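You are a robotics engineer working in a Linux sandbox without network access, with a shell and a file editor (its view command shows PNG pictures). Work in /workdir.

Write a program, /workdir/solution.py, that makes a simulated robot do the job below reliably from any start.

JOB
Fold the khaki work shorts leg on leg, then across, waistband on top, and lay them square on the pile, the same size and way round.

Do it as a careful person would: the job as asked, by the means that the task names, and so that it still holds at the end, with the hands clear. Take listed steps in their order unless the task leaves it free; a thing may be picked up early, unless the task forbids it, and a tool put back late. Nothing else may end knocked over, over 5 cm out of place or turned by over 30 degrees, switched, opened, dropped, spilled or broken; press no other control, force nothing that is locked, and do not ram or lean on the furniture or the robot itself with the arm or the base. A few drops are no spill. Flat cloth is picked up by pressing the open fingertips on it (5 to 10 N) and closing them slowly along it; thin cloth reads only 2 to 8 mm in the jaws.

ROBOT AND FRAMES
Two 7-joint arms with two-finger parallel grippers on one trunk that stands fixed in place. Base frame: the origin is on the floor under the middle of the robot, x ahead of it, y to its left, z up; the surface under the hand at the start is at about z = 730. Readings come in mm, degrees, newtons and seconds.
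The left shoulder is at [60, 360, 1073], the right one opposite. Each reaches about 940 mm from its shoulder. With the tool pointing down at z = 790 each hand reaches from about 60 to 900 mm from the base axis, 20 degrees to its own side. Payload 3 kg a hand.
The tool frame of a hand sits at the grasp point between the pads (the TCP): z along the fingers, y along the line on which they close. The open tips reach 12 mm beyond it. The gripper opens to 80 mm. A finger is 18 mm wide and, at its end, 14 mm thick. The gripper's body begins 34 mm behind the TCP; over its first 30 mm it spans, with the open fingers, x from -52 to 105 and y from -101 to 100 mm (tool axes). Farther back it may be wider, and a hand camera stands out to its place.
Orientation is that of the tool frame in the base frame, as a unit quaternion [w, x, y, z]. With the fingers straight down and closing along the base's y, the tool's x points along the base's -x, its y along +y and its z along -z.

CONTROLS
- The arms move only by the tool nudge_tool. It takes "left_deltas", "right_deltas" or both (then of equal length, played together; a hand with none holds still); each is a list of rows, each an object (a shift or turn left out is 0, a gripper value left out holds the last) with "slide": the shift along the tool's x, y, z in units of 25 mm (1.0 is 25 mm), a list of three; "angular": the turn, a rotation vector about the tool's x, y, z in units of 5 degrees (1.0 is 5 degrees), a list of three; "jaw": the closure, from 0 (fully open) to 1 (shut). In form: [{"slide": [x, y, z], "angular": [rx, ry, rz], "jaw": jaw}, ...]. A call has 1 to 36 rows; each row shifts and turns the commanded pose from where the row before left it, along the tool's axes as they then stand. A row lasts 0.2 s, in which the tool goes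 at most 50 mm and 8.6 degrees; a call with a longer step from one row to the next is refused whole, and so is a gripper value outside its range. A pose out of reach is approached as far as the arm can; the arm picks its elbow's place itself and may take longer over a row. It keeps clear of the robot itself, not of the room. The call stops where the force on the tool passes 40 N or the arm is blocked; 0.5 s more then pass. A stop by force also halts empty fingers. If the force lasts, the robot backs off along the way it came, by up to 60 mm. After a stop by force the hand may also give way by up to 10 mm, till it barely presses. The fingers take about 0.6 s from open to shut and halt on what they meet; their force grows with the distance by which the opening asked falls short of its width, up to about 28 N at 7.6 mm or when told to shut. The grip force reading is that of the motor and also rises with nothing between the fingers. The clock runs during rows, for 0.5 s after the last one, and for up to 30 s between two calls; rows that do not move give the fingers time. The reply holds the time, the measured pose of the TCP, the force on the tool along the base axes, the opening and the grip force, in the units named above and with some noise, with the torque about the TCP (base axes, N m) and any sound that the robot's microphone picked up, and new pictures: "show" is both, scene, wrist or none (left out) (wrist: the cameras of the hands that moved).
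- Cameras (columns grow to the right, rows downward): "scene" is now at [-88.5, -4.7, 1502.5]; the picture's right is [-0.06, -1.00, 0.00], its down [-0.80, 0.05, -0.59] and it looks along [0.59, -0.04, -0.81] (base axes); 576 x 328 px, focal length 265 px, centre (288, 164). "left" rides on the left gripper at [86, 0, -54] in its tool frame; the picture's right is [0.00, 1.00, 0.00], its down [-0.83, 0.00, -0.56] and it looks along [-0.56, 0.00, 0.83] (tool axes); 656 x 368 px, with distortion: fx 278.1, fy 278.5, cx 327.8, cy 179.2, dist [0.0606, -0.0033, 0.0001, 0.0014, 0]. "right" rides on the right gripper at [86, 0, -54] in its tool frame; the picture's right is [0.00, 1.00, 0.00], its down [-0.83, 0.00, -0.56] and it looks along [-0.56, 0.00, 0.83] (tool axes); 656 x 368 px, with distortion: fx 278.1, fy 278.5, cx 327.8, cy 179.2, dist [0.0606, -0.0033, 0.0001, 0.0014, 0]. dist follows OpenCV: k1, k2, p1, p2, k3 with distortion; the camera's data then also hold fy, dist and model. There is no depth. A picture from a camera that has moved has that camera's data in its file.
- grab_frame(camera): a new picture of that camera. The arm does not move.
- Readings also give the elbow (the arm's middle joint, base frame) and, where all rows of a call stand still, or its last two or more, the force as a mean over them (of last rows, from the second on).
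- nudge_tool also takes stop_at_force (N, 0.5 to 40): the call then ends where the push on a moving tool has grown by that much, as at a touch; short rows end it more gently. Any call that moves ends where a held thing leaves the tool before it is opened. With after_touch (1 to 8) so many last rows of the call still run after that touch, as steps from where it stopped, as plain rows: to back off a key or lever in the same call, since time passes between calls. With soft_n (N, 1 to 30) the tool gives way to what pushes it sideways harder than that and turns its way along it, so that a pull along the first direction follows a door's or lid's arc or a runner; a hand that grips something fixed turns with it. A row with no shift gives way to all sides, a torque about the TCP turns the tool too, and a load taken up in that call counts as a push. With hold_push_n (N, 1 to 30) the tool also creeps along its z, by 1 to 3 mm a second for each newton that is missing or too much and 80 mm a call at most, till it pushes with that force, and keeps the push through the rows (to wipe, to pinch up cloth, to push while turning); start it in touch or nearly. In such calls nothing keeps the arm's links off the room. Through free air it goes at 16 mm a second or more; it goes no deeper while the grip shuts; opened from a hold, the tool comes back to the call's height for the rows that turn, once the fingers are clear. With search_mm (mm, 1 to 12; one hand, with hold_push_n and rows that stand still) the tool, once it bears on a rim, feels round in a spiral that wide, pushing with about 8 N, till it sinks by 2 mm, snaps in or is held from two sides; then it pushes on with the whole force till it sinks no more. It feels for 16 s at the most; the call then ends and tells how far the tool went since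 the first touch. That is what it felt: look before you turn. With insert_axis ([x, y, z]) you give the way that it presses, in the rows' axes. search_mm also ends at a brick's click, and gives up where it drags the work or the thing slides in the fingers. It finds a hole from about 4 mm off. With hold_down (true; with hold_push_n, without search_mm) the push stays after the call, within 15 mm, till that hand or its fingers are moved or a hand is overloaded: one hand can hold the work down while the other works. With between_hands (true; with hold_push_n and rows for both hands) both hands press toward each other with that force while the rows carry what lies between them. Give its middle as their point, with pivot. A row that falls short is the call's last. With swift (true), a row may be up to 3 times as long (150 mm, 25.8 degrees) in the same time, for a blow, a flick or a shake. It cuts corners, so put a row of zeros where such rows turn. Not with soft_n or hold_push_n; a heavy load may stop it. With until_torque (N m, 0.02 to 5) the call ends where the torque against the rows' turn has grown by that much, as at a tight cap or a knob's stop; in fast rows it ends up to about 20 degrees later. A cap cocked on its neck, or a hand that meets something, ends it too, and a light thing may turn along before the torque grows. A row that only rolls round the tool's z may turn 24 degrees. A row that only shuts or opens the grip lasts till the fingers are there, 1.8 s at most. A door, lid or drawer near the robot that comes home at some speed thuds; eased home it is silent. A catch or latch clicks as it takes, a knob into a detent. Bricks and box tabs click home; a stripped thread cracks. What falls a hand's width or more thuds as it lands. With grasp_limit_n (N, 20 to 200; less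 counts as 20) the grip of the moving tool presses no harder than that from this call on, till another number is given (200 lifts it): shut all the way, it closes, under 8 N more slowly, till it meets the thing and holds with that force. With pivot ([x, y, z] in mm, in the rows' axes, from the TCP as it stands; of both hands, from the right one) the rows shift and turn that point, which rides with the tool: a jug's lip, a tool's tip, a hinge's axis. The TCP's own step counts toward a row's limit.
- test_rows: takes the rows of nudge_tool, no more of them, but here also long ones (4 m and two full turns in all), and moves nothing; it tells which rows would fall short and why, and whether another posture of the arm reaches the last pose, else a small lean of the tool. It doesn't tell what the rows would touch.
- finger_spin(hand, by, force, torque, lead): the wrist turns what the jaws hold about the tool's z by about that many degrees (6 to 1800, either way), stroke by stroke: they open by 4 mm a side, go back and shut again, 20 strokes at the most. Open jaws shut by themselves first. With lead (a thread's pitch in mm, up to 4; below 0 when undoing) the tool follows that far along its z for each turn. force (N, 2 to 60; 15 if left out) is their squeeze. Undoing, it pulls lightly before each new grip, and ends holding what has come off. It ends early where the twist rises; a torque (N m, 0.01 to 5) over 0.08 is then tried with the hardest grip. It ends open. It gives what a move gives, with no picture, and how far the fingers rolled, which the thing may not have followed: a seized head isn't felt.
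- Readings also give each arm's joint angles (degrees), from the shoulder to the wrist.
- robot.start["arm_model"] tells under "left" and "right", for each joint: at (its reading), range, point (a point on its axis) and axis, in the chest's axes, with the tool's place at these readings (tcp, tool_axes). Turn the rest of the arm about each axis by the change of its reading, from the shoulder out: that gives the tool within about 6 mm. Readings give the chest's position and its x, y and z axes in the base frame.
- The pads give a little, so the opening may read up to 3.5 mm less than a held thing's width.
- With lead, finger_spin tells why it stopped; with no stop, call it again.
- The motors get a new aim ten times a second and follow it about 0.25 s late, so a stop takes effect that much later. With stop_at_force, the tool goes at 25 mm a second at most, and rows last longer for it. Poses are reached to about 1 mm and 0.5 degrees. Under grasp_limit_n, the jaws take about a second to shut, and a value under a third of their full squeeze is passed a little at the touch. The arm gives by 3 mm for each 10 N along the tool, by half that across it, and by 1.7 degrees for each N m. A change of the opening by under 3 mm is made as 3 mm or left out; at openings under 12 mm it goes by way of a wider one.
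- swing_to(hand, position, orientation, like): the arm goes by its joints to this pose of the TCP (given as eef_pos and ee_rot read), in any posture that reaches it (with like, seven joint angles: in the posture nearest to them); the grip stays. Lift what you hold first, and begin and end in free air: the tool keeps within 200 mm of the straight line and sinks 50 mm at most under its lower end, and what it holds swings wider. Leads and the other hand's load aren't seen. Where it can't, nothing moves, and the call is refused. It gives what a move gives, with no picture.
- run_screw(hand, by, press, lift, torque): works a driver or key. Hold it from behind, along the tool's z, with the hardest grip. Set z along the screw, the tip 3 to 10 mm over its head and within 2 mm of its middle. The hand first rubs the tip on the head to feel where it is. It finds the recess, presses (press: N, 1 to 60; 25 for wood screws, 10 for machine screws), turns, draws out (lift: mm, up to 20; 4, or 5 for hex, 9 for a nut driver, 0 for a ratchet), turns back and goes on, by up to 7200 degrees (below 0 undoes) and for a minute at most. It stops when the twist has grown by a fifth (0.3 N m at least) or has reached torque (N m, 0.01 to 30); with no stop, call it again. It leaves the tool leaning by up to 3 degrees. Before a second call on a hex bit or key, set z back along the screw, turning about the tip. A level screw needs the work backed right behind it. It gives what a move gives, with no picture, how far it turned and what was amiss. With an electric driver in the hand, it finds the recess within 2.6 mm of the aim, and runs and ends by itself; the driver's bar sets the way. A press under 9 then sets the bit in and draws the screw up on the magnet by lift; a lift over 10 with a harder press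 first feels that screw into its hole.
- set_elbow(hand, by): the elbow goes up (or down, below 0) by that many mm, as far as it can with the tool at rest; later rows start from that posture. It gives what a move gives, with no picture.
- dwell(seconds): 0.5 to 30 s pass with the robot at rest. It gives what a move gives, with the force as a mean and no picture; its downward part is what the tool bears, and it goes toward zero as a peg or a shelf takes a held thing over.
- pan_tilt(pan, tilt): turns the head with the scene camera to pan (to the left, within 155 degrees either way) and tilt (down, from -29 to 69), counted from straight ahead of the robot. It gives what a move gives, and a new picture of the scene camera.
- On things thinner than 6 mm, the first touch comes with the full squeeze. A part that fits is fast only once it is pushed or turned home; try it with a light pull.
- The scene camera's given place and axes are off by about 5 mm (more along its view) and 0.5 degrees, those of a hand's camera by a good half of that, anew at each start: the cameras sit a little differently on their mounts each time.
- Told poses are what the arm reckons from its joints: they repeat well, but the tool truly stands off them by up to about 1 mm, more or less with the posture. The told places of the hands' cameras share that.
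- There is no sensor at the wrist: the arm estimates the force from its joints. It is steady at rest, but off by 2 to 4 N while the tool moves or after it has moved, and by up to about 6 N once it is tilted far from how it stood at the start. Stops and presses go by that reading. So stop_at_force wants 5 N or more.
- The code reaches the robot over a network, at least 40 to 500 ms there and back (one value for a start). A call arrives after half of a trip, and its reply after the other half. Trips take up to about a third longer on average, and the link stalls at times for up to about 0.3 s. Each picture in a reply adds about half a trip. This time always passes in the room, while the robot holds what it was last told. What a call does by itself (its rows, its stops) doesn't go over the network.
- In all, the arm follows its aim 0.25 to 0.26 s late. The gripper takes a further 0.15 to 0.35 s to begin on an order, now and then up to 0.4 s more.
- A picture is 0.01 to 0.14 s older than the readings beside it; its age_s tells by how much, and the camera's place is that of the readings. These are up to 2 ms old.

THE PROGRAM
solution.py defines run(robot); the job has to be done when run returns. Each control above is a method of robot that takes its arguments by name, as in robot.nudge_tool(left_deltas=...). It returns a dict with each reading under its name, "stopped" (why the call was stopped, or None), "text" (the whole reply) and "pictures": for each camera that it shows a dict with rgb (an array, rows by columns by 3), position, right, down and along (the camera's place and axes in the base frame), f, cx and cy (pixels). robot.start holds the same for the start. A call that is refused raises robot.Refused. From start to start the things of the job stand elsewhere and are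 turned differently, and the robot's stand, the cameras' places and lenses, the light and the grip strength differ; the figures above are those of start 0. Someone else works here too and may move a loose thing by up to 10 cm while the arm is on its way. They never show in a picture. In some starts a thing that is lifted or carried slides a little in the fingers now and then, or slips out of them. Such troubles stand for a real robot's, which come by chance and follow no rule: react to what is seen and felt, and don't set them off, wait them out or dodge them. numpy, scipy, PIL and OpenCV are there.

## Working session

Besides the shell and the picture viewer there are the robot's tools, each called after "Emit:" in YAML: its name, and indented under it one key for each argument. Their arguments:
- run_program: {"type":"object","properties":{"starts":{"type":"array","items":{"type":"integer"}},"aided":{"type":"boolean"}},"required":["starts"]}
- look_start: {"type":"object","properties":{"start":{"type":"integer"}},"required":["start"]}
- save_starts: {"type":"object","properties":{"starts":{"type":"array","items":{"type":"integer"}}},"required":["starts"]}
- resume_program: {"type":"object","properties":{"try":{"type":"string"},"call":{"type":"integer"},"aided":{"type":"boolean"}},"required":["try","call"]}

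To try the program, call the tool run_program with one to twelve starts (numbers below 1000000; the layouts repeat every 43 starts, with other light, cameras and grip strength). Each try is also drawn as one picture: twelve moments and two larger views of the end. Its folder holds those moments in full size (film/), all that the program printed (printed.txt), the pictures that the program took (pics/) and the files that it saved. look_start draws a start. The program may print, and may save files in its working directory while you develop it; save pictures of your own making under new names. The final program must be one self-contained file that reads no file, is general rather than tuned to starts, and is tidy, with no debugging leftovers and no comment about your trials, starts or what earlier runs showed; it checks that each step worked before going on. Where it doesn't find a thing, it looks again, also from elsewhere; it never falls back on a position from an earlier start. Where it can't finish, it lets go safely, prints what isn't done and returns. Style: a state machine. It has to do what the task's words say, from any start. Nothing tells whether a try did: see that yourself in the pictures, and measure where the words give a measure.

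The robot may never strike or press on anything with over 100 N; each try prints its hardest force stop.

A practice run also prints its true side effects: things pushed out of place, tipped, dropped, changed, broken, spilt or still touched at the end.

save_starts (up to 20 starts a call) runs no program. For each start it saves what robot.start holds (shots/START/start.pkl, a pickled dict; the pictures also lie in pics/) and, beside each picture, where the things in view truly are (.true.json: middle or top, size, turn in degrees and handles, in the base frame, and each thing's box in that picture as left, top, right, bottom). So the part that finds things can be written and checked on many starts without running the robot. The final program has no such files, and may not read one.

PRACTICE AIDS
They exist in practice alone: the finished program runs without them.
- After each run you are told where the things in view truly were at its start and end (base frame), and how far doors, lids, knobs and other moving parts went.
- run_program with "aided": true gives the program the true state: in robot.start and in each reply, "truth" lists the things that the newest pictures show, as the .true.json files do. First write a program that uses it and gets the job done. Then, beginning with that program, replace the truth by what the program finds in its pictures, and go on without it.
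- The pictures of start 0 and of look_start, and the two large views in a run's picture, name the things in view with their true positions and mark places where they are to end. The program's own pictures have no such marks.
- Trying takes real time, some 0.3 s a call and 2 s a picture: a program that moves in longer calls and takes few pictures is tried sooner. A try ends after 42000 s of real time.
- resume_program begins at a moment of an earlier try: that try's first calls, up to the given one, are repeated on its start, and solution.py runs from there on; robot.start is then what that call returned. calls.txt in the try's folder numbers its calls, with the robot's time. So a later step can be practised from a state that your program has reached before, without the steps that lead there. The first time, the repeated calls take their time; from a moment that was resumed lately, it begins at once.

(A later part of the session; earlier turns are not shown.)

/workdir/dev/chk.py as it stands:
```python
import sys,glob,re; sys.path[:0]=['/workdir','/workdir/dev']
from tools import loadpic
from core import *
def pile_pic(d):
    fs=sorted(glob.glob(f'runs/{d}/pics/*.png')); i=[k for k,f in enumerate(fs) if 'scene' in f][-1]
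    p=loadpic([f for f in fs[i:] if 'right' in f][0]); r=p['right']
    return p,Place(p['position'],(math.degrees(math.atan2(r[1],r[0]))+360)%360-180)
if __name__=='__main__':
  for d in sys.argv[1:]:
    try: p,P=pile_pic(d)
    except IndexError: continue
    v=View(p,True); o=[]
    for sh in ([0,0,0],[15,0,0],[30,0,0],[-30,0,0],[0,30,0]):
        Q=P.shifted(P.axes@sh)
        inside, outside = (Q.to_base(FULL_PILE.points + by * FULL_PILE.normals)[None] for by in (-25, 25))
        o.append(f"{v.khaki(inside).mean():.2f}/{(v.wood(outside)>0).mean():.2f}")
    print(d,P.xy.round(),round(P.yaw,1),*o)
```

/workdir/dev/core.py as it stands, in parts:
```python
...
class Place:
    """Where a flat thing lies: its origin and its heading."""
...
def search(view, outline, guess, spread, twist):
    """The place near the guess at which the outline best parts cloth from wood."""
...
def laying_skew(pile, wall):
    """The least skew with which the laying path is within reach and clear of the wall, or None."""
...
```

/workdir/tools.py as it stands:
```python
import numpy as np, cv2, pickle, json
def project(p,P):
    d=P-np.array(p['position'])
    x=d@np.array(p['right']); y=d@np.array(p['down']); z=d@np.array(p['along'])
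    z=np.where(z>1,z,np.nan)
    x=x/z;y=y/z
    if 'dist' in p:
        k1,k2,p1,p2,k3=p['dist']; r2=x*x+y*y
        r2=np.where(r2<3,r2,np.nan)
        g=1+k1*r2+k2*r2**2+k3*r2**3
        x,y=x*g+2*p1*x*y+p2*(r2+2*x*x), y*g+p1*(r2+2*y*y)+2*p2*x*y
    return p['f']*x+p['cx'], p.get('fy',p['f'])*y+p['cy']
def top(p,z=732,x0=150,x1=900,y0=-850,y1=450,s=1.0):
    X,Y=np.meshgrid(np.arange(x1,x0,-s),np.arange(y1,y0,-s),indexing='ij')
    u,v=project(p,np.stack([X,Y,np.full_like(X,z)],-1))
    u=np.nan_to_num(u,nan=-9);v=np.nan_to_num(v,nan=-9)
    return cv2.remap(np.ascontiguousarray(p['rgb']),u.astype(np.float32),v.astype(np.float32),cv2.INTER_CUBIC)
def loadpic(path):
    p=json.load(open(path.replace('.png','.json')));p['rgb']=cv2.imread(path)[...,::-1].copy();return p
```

View /workdir/m0.png

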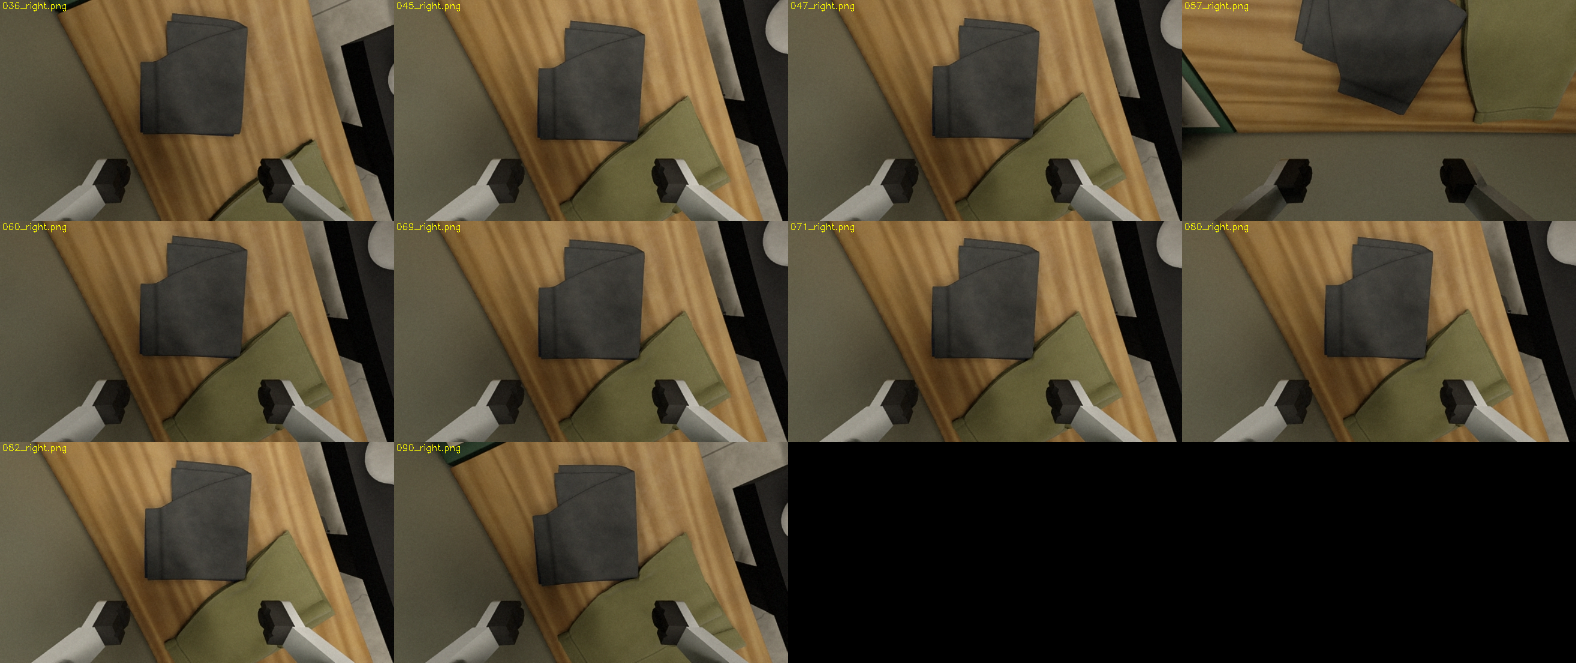

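```bash
cd /workdir; python3 dev/ontop.py 083_start{34,3,8,31,33} 080_start23 | grep -v pushed; cat > dev/map.py <<'E'
import sys; sys.path[:0]=['/workdir','/workdir/dev']
from core import *
ys=range(-700,-380,20)
print('   x \\ y '+' | '.join([f'yaw {w:3d} y -700..-400'[:len(ys)].ljust(len(ys)) for w in (-22,-12,-3,8,20)]))
for x in range(620,470,-10):
    print(x,'     ',' | '.join(''.join({None:'.',15:'1',20:'2',25:'5',30:'3'}[laying_skew(Place((x,y),w),848)] for y in ys) for w in (-22,-12,-3,8,20)))
E
python3 dev/map.py; grep -h -A3 "   wall" runs/0[4-8]*/printed.txt | grep -o "skew [0-9]*\|RESULT.*top" | paste - - | awk '{print $2, $6, $8, $10}' | sort -n | column -c 200
```

```text
083_start34: near -142 far 143 right -143 left 152 size 295x285
083_start3: near -141 far 138 right -150 left 161 size 311x279
083_start8: near -149 far 142 right -150 left 154 size 304x291
083_start31: near -145 far 139 right -158 left 157 size 315x284
083_start33: near -147 far 138 right -172 left 157 size 329x285
080_start23: near -143 far 135 right -152 left 160 size 312x278
   x \ y yaw -22 y -700.. | yaw -12 y -700.. | yaw  -3 y -700.. | yaw   8 y -700.. | yaw  20 y -700..
620       ................ | ................ | ................ | ................ | ................
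610       ................ | ................ | ................ | ................ | ................
600       ................ | ................ | ................ | ................ | ..........333333
590       ................ | ................ | ................ | ................ | ..........333333
580       ................ | ................ | ................ | ................ | ..........555555
570       ................ | .............222 | ............1111 | .........3333333 | .........5555555
560       .............333 | ..........355211 | .........5221111 | ........51111111 | .........2222222
550       ............3355 | ..........352211 | ........55211111 | ........11111111 | .........1111111
540       ............3555 | .........3552111 | ........52211111 | ........11111111 | .........1111111
530       ...........33522 | .........3522111 | ........52111111 | ........11111111 | .........1111111
520       ...........35521 | ........35521111 | .......322111111 | .......311111111 | ........11111111
510       ..........335221 | ........35221111 | .......521111111 | .......111111111 | ........11111111
500       ..........355211 | .......335211111 | .......521111111 | .......111111111 | ........11111111
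490       ..........352211 | .......352211111 | .......221111111 | .......111111111 | ........11111111
480       .........3552111 | .......352111111 | ......3211111111 | .......111111111 | ........11111111bash: column: command not found
```

View /workdir/m0.png

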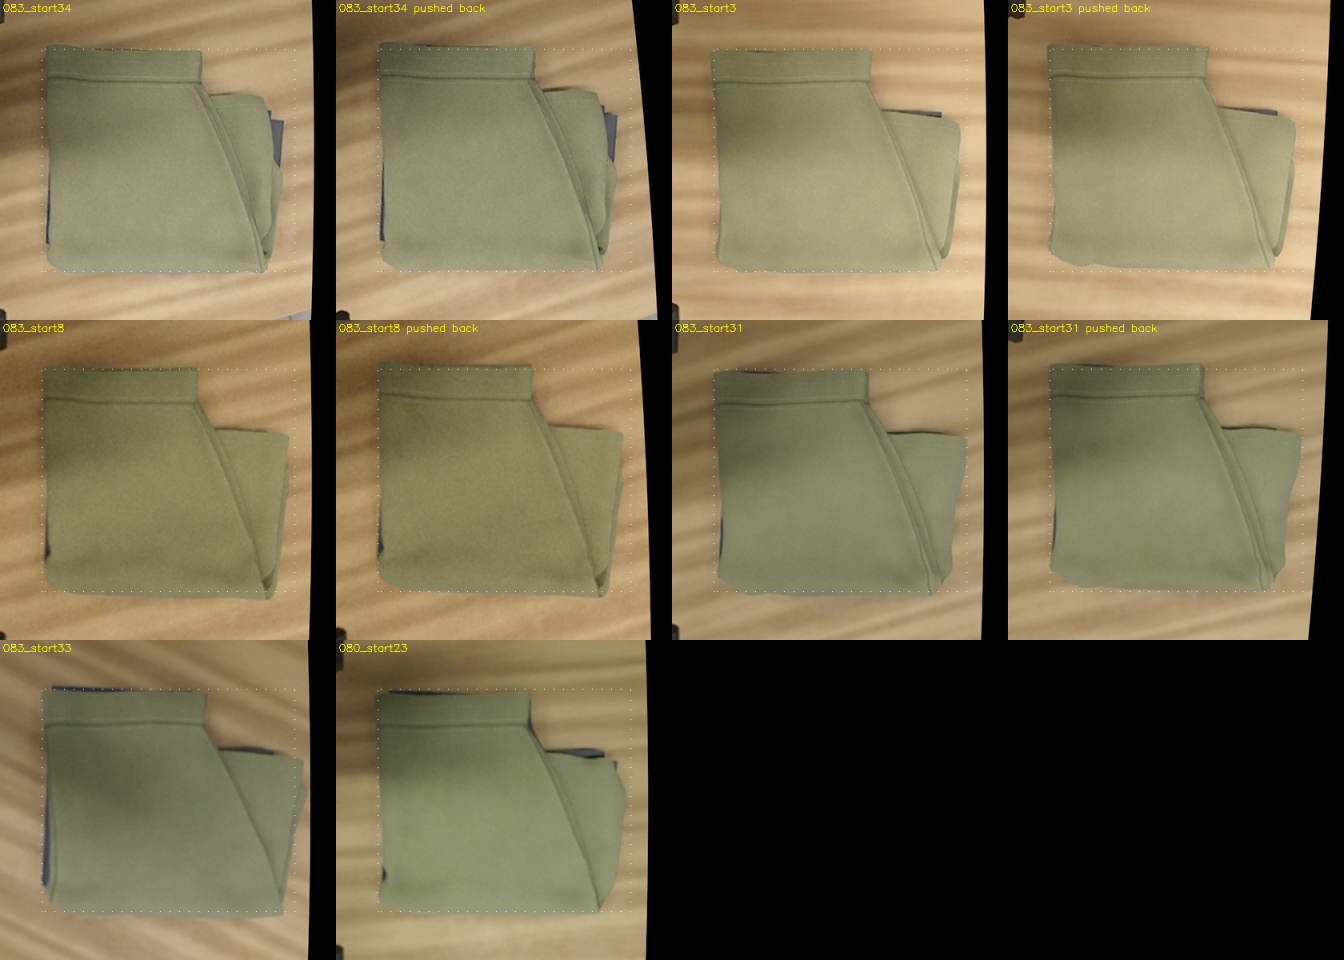

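```bash
cd /workdir; cat > dev/byskew.py <<'E'
import sys,glob,re; sys.path[:0]=['/workdir','/workdir/dev']
from core import *
rows=[]
for f in sorted(glob.glob('runs/0[4-9]*/printed.txt')+glob.glob('runs/1*/printed.txt')):
    t=open(f).read(); m=re.search(r'skew (\d+)',t); r=re.search(r'RESULT.*n (-?\d+)\.\.(\d+) size (\d+)x(\d+).*hl,hr,wr,wl (\[.*?\]) neck',t)
    if m and r:
        O=eval(r[5]); v=re.search(r"\{'.*\}",t); rows.append((int(m[1]),f.split('/')[1],int(r[3]),O[0][1],O[1][1],v[0] if v else ''))
for s in sorted({r[0] for r in rows}):
    R=[r for r in rows if r[0]==s and r[1]>=(sys.argv[1] if len(sys.argv)>1 else '0')]
    if R: print(s,len(R),'width',sorted(r[2] for r in R),'\n    hr',sorted(r[4] for r in R),'\n    hl',sorted(r[3] for r in R))
E
python3 dev/byskew.py; cat dev/skew.py | head -30; cat dev/grip2.py | head -30
```

```text
15 9 width [287, 299, 300, 300, 311, 312, 312, 316, 321] 
    hr [-166, -157, -155, -155, -147, -144, -144, -142, 768] 
    hl [-155, -154, -151, -141, -141, -139, -139, -133, 701]
20 4 width [301, 305, 309, 331] 
    hr [-177, -160, -149, -146] 
    hl [-157, -149, -141, -134]
25 10 width [288, 299, 301, 309, 313, 315, 321, 322, 326, 329] 
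    hr [-172, -164, -164, -159, -159, -156, -153, -147, -139, -124] 
    hl [-149, -147, -146, -138, -134, -134, -128, -117, -109, -101]
30 11 width [276, 289, 291, 292, 298, 304, 311, 315, 322, 327, 338] 
    hr [-174, -173, -165, -163, -149, -142, -137, -131, -129, -129, -112] 
    hl [-161, -157, -156, -142, -136, -132, -126, -113, -108, -107, -107]
import sys; sys.path.insert(0,'/workdir/dev')
from kin import *
import json,glob
def poses(c,psi,beta0,tilt=12):
    a=np.array([math.cos(math.radians(psi)),math.sin(math.radians(psi))]); n=np.array([-a[1],a[0]])
    E=np.array(c)-a*110+n*126
    out=[]
    for d in (249,200,150,100,50,0):   # contact line's distance ahead of the left grip, at the left edge
        beta=beta0*min(1,d/200); t=math.radians(psi+beta); m=np.array([math.cos(t),math.sin(t)])
        k=d*math.cos(math.radians(beta))+ (32*math.sin(math.radians(beta)) if d else 0)
        p=np.r_[E+m*k,806+k]
        R=rotv([-m[1],m[0],0],-tilt)@tool(psi+beta-90,35+beta*.8,psi+beta-90)
        out.append((p,R))
    return out
for i in range(20):
    T=[]
    for f in glob.glob(f'shots/{i}/pics/*.true.json'): T+=json.load(open(f))['things']
    g=[t for t in T if 'grey' in t['name']]
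    if not g: continue
    c=np.array(g[0]['centre'][:2]); psi=g[0]['yaw']+90; s=f'{i:2d} {c} {psi:5.0f} |'
    for beta in (0,15,25,35):
        dirn=math.radians(psi+90+20); u=np.array([math.cos(dirn),math.sin(dirn)])
        for mv in range(0,400,5):
            w=[wrist('left',p,R) for p,R in poses(c+u*mv,psi,beta)]
            if max(w)<705: break
        s+=f' b{beta}: {mv:3d} (k{int(np.argmax(w))})'
    print(s)
def grip_run(self):
    i=variant('grip2'); arms=self.arms; H=['left']
    def show(t):
        r=arms.readings; print('  ',t,r['clock'],'w',r['left_width'],'f',r['left_finger_force'],'z',r['left_eef_pos'][2],r['left_force'][2], r['stopped'])
    seq,opt=[([40,30,20,0,0],dict(grasp_limit_n=25)),([0,0],dict(grasp_limit_n=25)),([38,26,14,0,0],{}),([0,0],{}),([40,30,20,0,0],dict(grasp_limit_n=60))][i]
    print(seq,opt)
    arms.set_jaws(H,seq,hold_push_n=7,**opt); show('shut')
    arms.set_jaws(H,[0,0]); show('again')
    for k in range(3):
        try: arms.move({h:moved(arms.pose(h),10*UP) for h in HANDS},step=2)
        except Trouble as t: print(t)
        show('up10')
    arms.view('left')
Job.run=grip_run
```

```bash
cd /workdir && ls && wc -l src/*.py && cat src/a_head.py src/d_plan.py
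```

```text
__pycache__
dev
m0.png
m1.png
pics
runs
shots
solution.py
src
src_old1
src_old2
src_old3
start0
tools.py
  128 src/a_head.py
  120 src/b_vision.py
  134 src/c_arms.py
  182 src/d_plan.py
  296 src/e_job.py
  860 total
"""Fold the khaki shorts leg on leg, then across, and lay them square on the pile.

The left leg is folded onto the right one by its two outer corners. Both hands then pinch the
piece along the line of the cross fold, lift it so that it hangs double, and lay it down on the
pile from the far edge to the near one. A pile that the left hand cannot reach is drawn nearer
first and pushed back to its place afterwards.

Lengths are in mm, angles in degrees, forces in N. A garment's own frame has x toward its
waistband and y to the left.
"""
import contextlib
import math

import cv2
import numpy as np
from scipy.spatial.transform import Rotation

HANDS = ("left", "right")
TABLE_Z = 730
UP = np.array([0.0, 0.0, 1.0])
SHOULDERS = {"left": np.array([60.0, 360.0, 1073.0]), "right": np.array([60.0, -360.0, 1073.0])}
GRIPPER = np.array([(x, y, z) for x in (-52, 105) for y in (-101, 101) for z in (-34, -100)]
                   + [(0, -54, 12), (0, 54, 12)])


class Trouble(Exception):
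    """A step did not work out."""


class CutShort(Trouble):
    """A move ended early, out of reach or because the cloth left a hand."""


# ---------------------------------------------------------------- geometry

def turn(axis, degrees):
    """Rotation matrix about the axis "x", "y" or "z"."""
    return Rotation.from_euler(axis, degrees, degrees=True).as_matrix()


def fingers_down(yaw=0.0, lean=0.0):
    """Tool axes with the hand camera facing the heading yaw and the tips leaning that way."""
    return turn("z", yaw) @ turn("y", -lean) @ np.diag([-1.0, 1.0, -1.0])


def within_reach(hand, position, axes):
    """Whether the arm gets to this tool pose without being fully stretched or fully bent."""
    to_flange = position - 207 * axes[:, 2] - SHOULDERS[hand]
    along = to_flange @ axes[:, 2]
    across = math.sqrt(to_flange @ to_flange - along ** 2)
    return 225 < math.hypot(across - 88, along) < 705


def front_of(pose):
    """How far ahead the gripper extends in this pose."""
    position, axes = pose
    return (position + GRIPPER @ axes.T)[:, 0].max()


def moved(pose, by):
    return pose[0] + by, pose[1]


class Place:
    """Where a flat thing lies: its origin and its heading."""

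    def __init__(self, xy, yaw):
        self.xy = np.array(xy[:2], float)
        self.yaw = float(yaw)
        self.axes = turn("z", yaw)

    def at(self, x, y, z=0.0):
        """A point of the thing's own frame, in the base frame."""
        return self.axes @ [x, y, z] + [*self.xy, 0.0]

    def to_base(self, points):
        return points @ self.axes.T + [*self.xy, 0.0]

    def to_own(self, points):
        return (points - np.array([*self.xy, 0.0])) @ self.axes

    def shifted(self, by):
        return Place(self.xy + by[:2], self.yaw)


class Outline:
    """Evenly spread points on a thing's rim, given anticlockwise as (x, y, height over the table)."""

    SPACING = 5.0

    def __init__(self, corners):
        corners = np.array(corners, float) + [0, 0, TABLE_Z]
        points, normals = [], []
        for start, end in zip(corners, corners[1:]):
            dx, dy = (end - start)[:2]
            length = math.hypot(dx, dy)
            count = max(1, round(length / self.SPACING))
            points += [start + (end - start) * (i + 0.5) / count for i in range(count)]
            normals += [[dy / length, -dx / length, 0.0]] * count
        self.points, self.normals = np.array(points), np.array(normals)


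def mirrored(corners):
    return [(x, -y, height) for x, y, height in reversed(corners)]


# The open shorts, from the middle of the waistband.
LENGTH, WAIST, HEM = 479, 196, 317
LEFT_HALF = [(0, 0, 4), (0, 140, 6), (0, WAIST, 13), (-44, 199, 9), (-101, 233, 5), (-167, 260, 4),
             (-217, 273, 4), (-287, 285, 4), (-319, 302, 4), (-LENGTH, HEM, 4), (-LENGTH, 190, 4),
             (-LENGTH, 31, 4), (-307, 14, 4), (-295, 0, 4)]
OPEN_SHORTS = Outline(LEFT_HALF + mirrored(LEFT_HALF)[1:])
LEFT_WAIST, RIGHT_WAIST = Outline(LEFT_HALF[:6]), Outline(mirrored(LEFT_HALF[:6]))
LEFT_HEM, RIGHT_HEM = Outline(LEFT_HALF[8:11]), Outline(mirrored(LEFT_HALF[8:11]))

# The shorts folded leg on leg, in the same frame.
FOLD_EDGE = -7
HALVED_SHORTS = Outline([(0, -WAIST, 22), (0, FOLD_EDGE, 18), (-295, FOLD_EDGE, 8)]
                        + mirrored(LEFT_HALF[3:-1]) + [(0, -WAIST, 12)])

# The pile, from its middle: the waistband lies at the far edge, the legs show on the right.
PILE_HEIGHT = 32
PILE_FAR, PILE_NEAR, PILE_LEFT, PILE_RIGHT = 139, -136, 153, -150
PILE_RIM = [(134, -37), (PILE_FAR + 5, PILE_LEFT), (-131, PILE_LEFT + 3), (PILE_NEAR, -118),
            (-103, -135), (48, PILE_RIGHT), (65, -132), (64, -56), (92, -39), (134, -37)]
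PILE = Outline([(x, y, PILE_HEIGHT - 6) for x, y in PILE_RIM])
FULL_PILE = Outline([(x, y, PILE_HEIGHT + 15) for x, y in PILE_RIM])


# ---------------------------------------------------------------- plans

HEAD_PAN = -18
TABLE_MIDDLE, TABLE_RIGHT = Place((800, 50), 0), Place((550, -520), 0)  # where searches begin
PARKED = {"left": (np.array([560.0, 400.0, 1080.0]), fingers_down()),
          "right": (np.array([560.0, -400.0, 1080.0]), fingers_down())}

CORNER_ANGLE = 40                  # heading of the hand across the hem's corner
CORNER_BITE = 50                   # opening of the jaws at a corner
WAIST_INSET = 32                   # from the waistband's top edge to the grip
WAIST_GATHER, HEM_GATHER = 24, 12  # how far the closing jaws draw the shorts to the left
SIDE_SEAM = 491                    # from the hem's corner to the waistband's

CROSS_FOLD = 266                   # from the waistband's top edge to the cross grips
SPAN, SPLAY = 207, 2.5             # length and slant of the line between the cross grips
LAY_INSET = 29                     # from the pile's left edge to the left hand
BOTH_LEGS = 4.5                    # least opening of jaws that hold both legs
END_TILTS = (18, 6, 0)             # forward tilts of the hands at the pile's near edge
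DRAW_ANGLE = 18                    # slant on which the pile is drawn nearer
PUSH_ANGLE = 28                    # greatest slant of a push on the pile's side


def waist_grip(shorts):
    """The left hand takes the left end of the waistband from the side."""
    return shorts.at(-WAIST_INSET, WAIST, TABLE_Z + 22), fingers_down(shorts.yaw, 15)


def hem_grip(shorts):
    """The right hand takes the left leg's outer corner across its tip, leaning as its reach needs."""
    position = shorts.at(-LENGTH + 8, HEM - 9, TABLE_Z + 20)
    for lean in (-6, 0, 6, 12, 17, 21):
        axes = fingers_down(shorts.yaw + CORNER_ANGLE, lean)
        if within_reach("right", position, axes):
            break
    return (position, axes), lean


def can_take_hem(shorts):
    return within_reach("right", *hem_grip(shorts)[0])


class LegFold:
    """The arcs on which the two held corners go over onto the right half of the shorts."""

    def __init__(self, waist, hem, hem_lean):
        """waist and hem are the shorts' place as judged at either of the two right corners."""
        self.waist, self.hem, self.hem_lean = waist, hem, hem_lean
        side = waist.at(0, -WAIST) - hem.at(-LENGTH, -HEM)
        self.yaw = math.degrees(math.atan2(side[1], side[0]) - math.atan2(HEM - WAIST, LENGTH))
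        for self.end_lean in np.arange(min(hem_lean, 0), -30, -4):
            if all(within_reach("right", *self._hem_pose(t)) for t in (0.75, 0.85, 0.92, 1)):
                break
        for self.end_roll in range(0, 21, 4):
            if all(within_reach("left", *self._waist_pose(t)) for t in (0.85, 0.92, 1)):
                break

    @staticmethod
    def _progress(phase):
        """How far over and how far up the corners are, and the height of the arcs' base line."""
        return ((1 - math.cos(math.pi * phase)) / 2, math.sin(math.pi * phase),
                TABLE_Z + 18 + 12 * phase)

    def _waist_pose(self, phase):
        over, rise, height = self._progress(phase)
        position = self.waist.at(-WAIST_INSET + 4 * over + 3 * rise,
                                 (WAIST - 24) - (2 * WAIST - 48) * over,
                                 height + 110 * rise + 0.4 * self.end_roll * over)
        return position, (turn("z", self.yaw) @ turn("x", -self.end_roll * over)
                          @ fingers_down(0, 15 + 6 * over))

    def _hem_pose(self, phase):
        over, rise, height = self._progress(phase)
        position = self.hem.at(-LENGTH + 8 - 3 * rise,
                               (HEM - 22) - (2 * HEM - 41) * over, height + 170 * rise)
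        return position, turn("z", self.yaw) @ turn("x", 20 * over) @ fingers_down(
            CORNER_ANGLE * (1 - 2 * over), self.hem_lean + (self.end_lean - self.hem_lean) * over)

    def poses(self, phase):
        return {"left": self._waist_pose(phase), "right": self._hem_pose(phase)}

    def arc(self, start, end):
        return [self.poses(t) for t in np.linspace(start, end, round(12 * abs(end - start)) + 1)[1:]]

    def corrected(self, hem):
        """The same fold for the right hem corner as it is seen.

        The right waist corner is hidden. It lies a waistband's width from where the left hand
        started, and a side seam's length from the hem corner.
        """
        x, y, _ = self.waist.to_own(hem.at(-LENGTH, -HEM))
        ahead = x + math.sqrt(SIDE_SEAM ** 2 - (y + WAIST) ** 2)
        return LegFold(Place(self.waist.at(ahead, 0), self.waist.yaw), hem, self.hem_lean)


def drag_needed(at_waist, at_hem, wall):
    """The shift of the open shorts that lets the left hand get to their right waist corner.

    For reach they go to the left as far as the right hand can follow, and only then toward the
    table's edge. For room at the wall they go toward the edge.
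    """
    shift = np.zeros(3)
    while shift[0] > -45:
        landing = at_waist.shifted(shift + [25, WAIST_GATHER, 0])
        fold = LegFold(landing, landing, 0)
        cramped, stretched = front_of(fold.poses(1)["left"]) > wall - 15, fold.end_roll > 0
        can_follow = can_take_hem(at_hem.shifted(shift + [0, 5, 0]))
        if stretched and can_follow and not cramped:
            shift[1] += 5
        elif cramped or stretched and shift[0] > -25:
            shift[0] -= 5
        else:
            break
    return shift


def cross_grips(shorts, height):
    """Both hands astride the line of the cross fold, near its two ends."""
    left = shorts.at(-CROSS_FOLD, FOLD_EDGE - 28, TABLE_Z + height)
    axes = turn("z", shorts.yaw - SPLAY)
    return {"left": (left, axes @ fingers_down(-90, 15)),
            "right": (left - SPAN * axes[:, 1], axes @ fingers_down(90))}


def laying_path(pile, skew, end_tilt):
    """The hands' way from over the pile down to its near edge.

    The shorts hang askew at first, the right hand higher, so that they touch down with their far
    left corner while the left hand stays well short of it; they come level as they are laid.
    """
    end = pile.at(PILE_NEAR + 37, PILE_LEFT - LAY_INSET, TABLE_Z + PILE_HEIGHT + 42)
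    touch = 250 * math.cos(math.radians(skew)) + 28 * math.sin(math.radians(skew)) - 42
    stations = [(touch + 35, touch + 29), *((h, h + 24) for h in np.linspace(touch, 40, 5)),
                (10, 24), (0, 0)]
    path = []
    for height, ahead in stations:
        askew = skew * min(1, height / (0.85 * touch))
        axes = turn("z", pile.yaw - SPLAY + askew) @ turn("x", -askew)
        left = end + ahead * axes[:, 0] + height * UP
        tilted = axes @ turn("y", -np.interp(height, (0, 150), (end_tilt, 30)))
        path.append({"left": (left, tilted @ fingers_down(-90, 35)),
                     "right": (left - (SPAN + 3) * axes[:, 1], tilted @ fingers_down(90))})
    return path


def laying_skew(pile, wall):
    """The least skew with which the laying path is within reach and clear of the wall, or None."""
    for skew in (15, 20, 25, 30):
        if all(within_reach("left", *poses["left"]) and max(map(front_of, poses.values())) < wall - 15
               for poses in laying_path(pile, skew, END_TILTS[0])):
            return skew
    return None


def pile_shift_needed(pile, wall):
    """A short shift, to the left and nearer, after which the shorts can be laid on the pile.

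    It keeps to the slant as far as it can, since a push on the pile's side undoes only that.
    """
    way = turn("z", pile.yaw + DRAW_ANGLE)[:, 1]
    choices = [(distance, nearer) for distance in range(0, 300, 10) for nearer in (0, 10, 20, 30)]
    for distance, nearer in sorted(choices, key=lambda choice: choice[0] + 4 * choice[1]):
        shift = distance * way - [nearer, 0, 0]
        if laying_skew(pile.shifted(shift), wall):
            return shift + 10 * way
    raise Trouble("the pile is too far away")


def push_plan(pile, wanted):
    """Where the right hand meets the pile's left side, and as much of the shift as a push there gives."""
    forward, left, _ = wanted @ pile.axes
    slant = np.clip(math.degrees(math.atan2(forward, -left)), -PUSH_ANGLE, PUSH_ANGLE)
    direction = -turn("z", pile.yaw + slant)[:, 1]
    reach = PILE_LEFT + 22
    touch = pile.at(np.clip(-reach * math.tan(math.radians(slant)), -80, 80), reach, TABLE_Z + 20)
    return (touch, fingers_down(pile.yaw + 90, -30)), direction * max(0.0, wanted @ direction)


def view_of_pile(pile):
    """The right hand's pose that puts its camera straight over the pile."""
    axes = fingers_down(pile.yaw + 90, -25)
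    return pile.at(0, 0, TABLE_Z + 470) - axes @ [86, 0, -54], axes
```

```bash
cd /workdir && cat src/e_job.py
```

```text
# ---------------------------------------------------------------- the job

class Job:
    """The state machine. Each state does one step, checks it and returns the next state."""

    MAX_TROUBLES = 5
    MAX_MOVES = 4

    def __init__(self, robot):
        self.robot = robot
        self.arms = Arms(robot)
        self.shorts = self.at_waist = self.at_hem = self.fold = None
        self.pile = self.pile_by_head = self.skew = self.near_edge = None
        self.drawn, self.overhang = np.zeros(3), np.zeros(2)
        self.slides = self.draws = self.pushes = 0
        self.way_here = []
        self.laid = False
        self.undone = ["folding the legs", "laying the shorts on the pile"]

    def run(self):
        state, troubles = self.survey, 0
        while state:
            try:
                state = state()
            except (Trouble, self.robot.Refused) as trouble:
                print(f"{state.__name__}: {trouble}")
                troubles += 1
                self.let_go()
                state = self.survey if troubles < self.MAX_TROUBLES else self.finish

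    def let_go(self):
        """Set down what the hands hold where they took it, open them and lift them clear."""
        arms, way_here, self.way_here = self.arms, self.way_here, []
        with contextlib.suppress(self.robot.Refused):
            if way_here:
                arms.retrace(way_here)
        with contextlib.suppress(Trouble, self.robot.Refused):
            arms.set_jaws(HANDS, [60, 60])
            arms.move({hand: moved(arms.pose(hand), [-15, 0, max(0, 900 - arms.pose(hand)[0][2])])
                       for hand in HANDS}, slack=math.inf)

    def overviews(self):
        """Views of the table from one place after another."""
        for pan in (HEAD_PAN, 0, -35):
            yield self.arms.head_view(pan)
        for hand, y in (("left", 100), ("right", -450)):
            self.arms.travel({**PARKED, hand: (np.array([480.0, y, 1180.0]), fingers_down(0, -20))})
            yield self.arms.view(hand)

    def survey(self):
        """Find the wall, the pile and the shorts, and go on from how the shorts lie."""
        arms = self.arms
        arms.travel(PARKED)
        if self.laid:
            return self.return_pile if self.pushes else self.check_laying
        arms.wall = find_wall(arms.view("right")) or find_wall(arms.view("left"))
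        pile = spread = halved = None
        for view in self.overviews():
            arms.wall = arms.wall or find_wall(view)
            pile = pile or locate([view], PILE, TABLE_RIGHT, 300, 50, share=0.7)
            spread = spread or locate([view], OPEN_SHORTS, TABLE_MIDDLE, 300, 40, share=0.8)
            if not spread and not halved:
                halved = locate([view], HALVED_SHORTS, TABLE_MIDDLE, 300, 40, share=0.8)
            if arms.wall and pile and (spread or halved):
                self.pile, self.shorts = pile, spread or halved
                return self.take_corners if spread else self.bring_pile
        print("survey: the wall, the pile or the flat shorts were not found")
        return self.return_pile

    def corner_seen(self, hand, outline, guess):
        place = locate([self.arms.view(hand)], outline, guess, 60, 10, share=0.25)
        if not place:
            raise Trouble(f"the {hand} hand does not see its corner of the shorts")
        return place

    def check_grips(self, thickness=1.0):
        for hand in HANDS:
            if not self.arms.holds_cloth(hand, thickness):
                raise Trouble(f"the {hand} hand does not hold the cloth")

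    def take_corners(self):
        """Pinch the left leg's hem corner and then the waistband's left end."""
        arms, shorts = self.arms, self.shorts
        waist, (hem, _) = waist_grip(shorts), hem_grip(shorts)
        arms.swing("right", (np.array([430.0, 100.0, 930.0]), hem[1]))
        arms.move({"left": moved(waist, shorts.axes @ [-20, 0, 100]),
                   "right": moved(hem, shorts.axes @ [13, -15, 100])}, step=40, slack=math.inf)
        self.at_hem = self.corner_seen("right", LEFT_HEM, shorts)
        if not can_take_hem(self.at_hem):
            return self.bring_shorts
        hem, _ = hem_grip(self.at_hem)
        arms.pinch({"right": hem}, CORNER_BITE, push=7, rows=3)
        arms.move({"right": hem})
        self.at_waist = self.corner_seen("left", LEFT_WAIST, shorts)
        waist = waist_grip(self.at_waist)
        arms.pinch({"left": waist}, CORNER_BITE, push=7, rows=3)
        arms.move({"left": moved(waist, 6 * UP), "right": moved(hem, 8 * UP)}, step=2)
        self.check_grips()
        return self.draw_shorts

    def bring_shorts(self):
        """Slide the shorts to the right, for the right hand to reach their left hem corner."""
        shorts = self.shorts
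        self.slides += 1
        if self.slides > self.MAX_MOVES:
            print("bring_shorts: the shorts do not come within reach")
            return self.return_pile
        gap = next((y for y in range(0, 60, 5) if can_take_hem(self.at_hem.shifted([0, -y]))), 60)
        presses = {"left": (shorts.at(-90, -120, TABLE_Z + 22), fingers_down(shorts.yaw, 10)),
                   "right": (shorts.at(-400, -220, TABLE_Z + 22), fingers_down(shorts.yaw))}
        self.arms.travel({hand: moved(pose, 150 * UP) for hand, pose in presses.items()})
        self.arms.slide(presses, np.array([0, -gap - 40, 0]), sink=1)
        return self.survey

    def draw_shorts(self):
        """Slide the shorts by the held corners till the left hand can reach across them."""
        shift = drag_needed(self.at_waist, self.at_hem, self.arms.wall)
        at_waist, at_hem = self.at_waist.shifted(shift), self.at_hem.shifted(shift)
        hem, lean = hem_grip(at_hem)
        if shift.any():
            self.arms.move({"left": moved(waist_grip(at_waist), 6 * UP), "right": moved(hem, 8 * UP)},
                           step=12, slack=25)
            self.check_grips()
        left = self.shorts.axes[:, 1]
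        self.fold = LegFold(at_waist.shifted(WAIST_GATHER * left), at_hem.shifted(HEM_GATHER * left), lean)
        return self.fold_over

    def fold_over(self):
        """Carry the corners most of the way over and look for the other hem corner."""
        fold = self.fold
        self.way_here = [fold.poses(0), *fold.arc(0, 1)]
        self.arms.move(*fold.arc(0, 2 / 3))
        self.check_grips()
        self.fold = fold.corrected(self.corner_seen("right", RIGHT_HEM, fold.hem))
        return self.land_corners

    def land_corners(self):
        """Set the corners down on their mates and let them go."""
        arms, fold = self.arms, self.fold
        arms.move(*fold.arc(2 / 3, 1), slack=20)
        self.way_here = []
        arms.set_jaws(HANDS, [40])
        arms.set_jaws(["right"], [80])
        end, axes = fold.poses(1), turn("z", fold.yaw)
        arms.move({"left": moved(end["left"], axes @ [0, 0, 50]),
                   "right": moved(end["right"], axes @ [-10, -15, 50])}, slack=40)
        arms.travel({"left": moved(end["left"], [-120, 60, 180]),
                     "right": (np.array([450.0, -200.0, 930.0]), end["right"][1])})
        self.shorts = Place(fold.waist.xy, fold.yaw)
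        return self.bring_pile

    def look_at_pile(self):
        """Measure the pile from above, from one place after another till it is found."""
        outline, share = (FULL_PILE, 0.4) if self.laid else (PILE, 0.6)
        for offset in ([0, 0, 0], [0, -60, 40], [-50, 40, 40]):
            self.arms.travel({**PARKED, "right": moved(view_of_pile(self.pile), offset)})
            pile = locate([self.arms.view("right")], outline, self.pile, 110, 20, share)
            if pile:
                self.pile = pile.shifted(-self.overhang)
                return
        raise Trouble("the pile was not found")

    def follow_pile(self, shift):
        """Keep count of how far the pile is from its place after it was given this shift."""
        expected = self.pile = self.pile.shifted(shift)
        self.drawn += shift
        self.look_at_pile()
        self.drawn[:2] += self.pile.xy - expected.xy

    def pile_seen_by_head(self):
        return locate([self.arms.head_view(HEAD_PAN)], PILE, self.pile, 130, 20, share=0.6)

    def bring_pile(self):
        """Measure the pile and see whether the shorts can be laid on it where it is."""
        self.look_at_pile()
        if not laying_skew(self.pile, self.arms.wall):
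            return self.draw_pile
        self.pile_by_head = self.pile_seen_by_head()
        return self.take_across

    def draw_pile(self):
        """Slide the pile nearer under the fingertips."""
        arms, pile = self.arms, self.pile
        self.draws += 1
        if self.draws > self.MAX_MOVES:
            print("draw_pile: the pile does not come within reach")
            return self.return_pile
        shift = pile_shift_needed(pile, arms.wall)
        press = pile.at(-5, 5, TABLE_Z + PILE_HEIGHT + 19), fingers_down(pile.yaw + 90)
        arms.slide({"right": press}, 1.1 * shift, sink=4)
        self.follow_pile(shift)
        return self.bring_pile

    def take_across(self):
        """Check the first fold, pinch all layers along the cross fold and lift them."""
        arms, shorts = self.arms, self.shorts
        arms.swing("right", (shorts.at(-CROSS_FOLD, -270, 1050), fingers_down(shorts.yaw + 90)))
        arms.swing("left", (shorts.at(-CROSS_FOLD, 0, 1050), fingers_down(shorts.yaw - 90)))
        shorts = locate([arms.view(hand) for hand in HANDS], HALVED_SHORTS, shorts, 110, 15, share=0.6)
        if not shorts:
            raise Trouble("the legs do not lie on each other")
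        self.undone = ["laying the shorts on the pile"]
        arms.move(cross_grips(shorts, 120), step=40)
        arms.pinch(cross_grips(shorts, 30), 80, push=10, rows=12)
        arms.move(cross_grips(shorts, 55), step=4)
        self.check_grips(BOTH_LEGS)
        self.way_here = [cross_grips(shorts, 55), cross_grips(shorts, 320)]
        arms.move(cross_grips(shorts, 320), step=25)
        self.check_grips()
        return self.carry_to_pile

    def carry_to_pile(self):
        """See whether the pile is still in its place, and carry the hanging shorts over it."""
        arms = self.arms
        before, now = self.pile_by_head, self.pile_seen_by_head()
        if before and now and np.linalg.norm(now.xy - before.xy) > 15:
            self.pile = Place(self.pile.xy + now.xy - before.xy, self.pile.yaw + now.yaw - before.yaw)
        self.skew = laying_skew(self.pile, arms.wall)
        if not self.skew:
            raise Trouble("the pile has been moved out of reach")
        arms.move(laying_path(self.pile, self.skew, END_TILTS[0])[0], step=25)
        self.check_grips()
        return self.lay_on_pile

    def lay_on_pile(self):
        """Lay the shorts down; where the wrists run out of room they tilt less."""
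        arms = self.arms
        self.way_here, self.laid = [], True
        for end_tilt in END_TILTS:
            path = laying_path(self.pile, self.skew, end_tilt)
            with contextlib.suppress(CutShort):
                arms.move(*path[min(arms.nearest(path) + 1, len(path) - 1):], step=20)
                break
        self.near_edge = path[-1]
        return self.release_fold

    def release_fold(self):
        """Open the hands and draw them back. A hand that then still feels cloth sets it down again."""
        arms, holding = self.arms, self.near_edge
        for opening in (40, 80, 80):
            arms.set_jaws(holding, [opening] * 2)
            arms.move({hand: moved(pose, 20 * UP - 60 * pose[1][:, 2]) for hand, pose in holding.items()},
                      slack=math.inf)
            arms.set_jaws(holding, [0, 0])
            holding = {hand: pose for hand, pose in holding.items() if arms.holds_cloth(hand)}
            if not holding:
                break
            arms.move(holding, step=15, slack=math.inf)
        else:
            raise Trouble("the cloth clings to a hand")
        for hand in reversed(HANDS):
            away = self.pile.axes @ [60, 80 if hand == "left" else -20, 170]
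            arms.move({hand: moved(self.near_edge[hand], away)}, opening=80, slack=math.inf)
        return self.check_laying

    def check_laying(self):
        """See from above whether the shorts cover the pile and keep within its edges."""
        self.arms.travel({**PARKED, "right": view_of_pile(self.pile)})
        view = self.arms.view("right")
        self.undone = [] if lies_square(view, self.pile) else ["squaring the shorts with the pile's edges"]
        top = locate([view], FULL_PILE, self.pile, 110, 20, share=0.4)
        if top:
            self.overhang = (top.xy - self.pile.xy).clip(-25, 25)  # later looks go by the khaki's rim
        return self.return_pile

    def return_pile(self):
        """Push a pile that was drawn nearer back to its place, by the side of its lowest garment."""
        arms = self.arms
        if np.linalg.norm(self.drawn) < 25 or self.pushes >= self.MAX_MOVES:
            return self.finish
        touch, way = push_plan(self.pile, -self.drawn)
        distance = np.linalg.norm(way)
        if distance < 12:
            return self.finish
        self.pushes += 1
        start, back = (moved(touch, way * share) for share in (-30 / distance, 1 - 30 / distance))
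        arms.travel({**PARKED, "right": moved(start, 130 * UP)})
        arms.move({"right": start})
        arms.move({"right": moved(touch, way)}, step=8)
        arms.move({"right": back}, {"right": moved(back, 130 * UP)})
        self.follow_pile(way)
        return self.return_pile

    def finish(self):
        """Take the hands clear and tell what is left undone."""
        with contextlib.suppress(Trouble, self.robot.Refused):
            self.arms.travel(PARKED)
        if np.linalg.norm(self.drawn) > 45:
            self.undone.append("putting the pile back in its place")
        print("Not done: " + "; ".join(self.undone) if self.undone else "Done.")


def run(robot):
    Job(robot).run()
```

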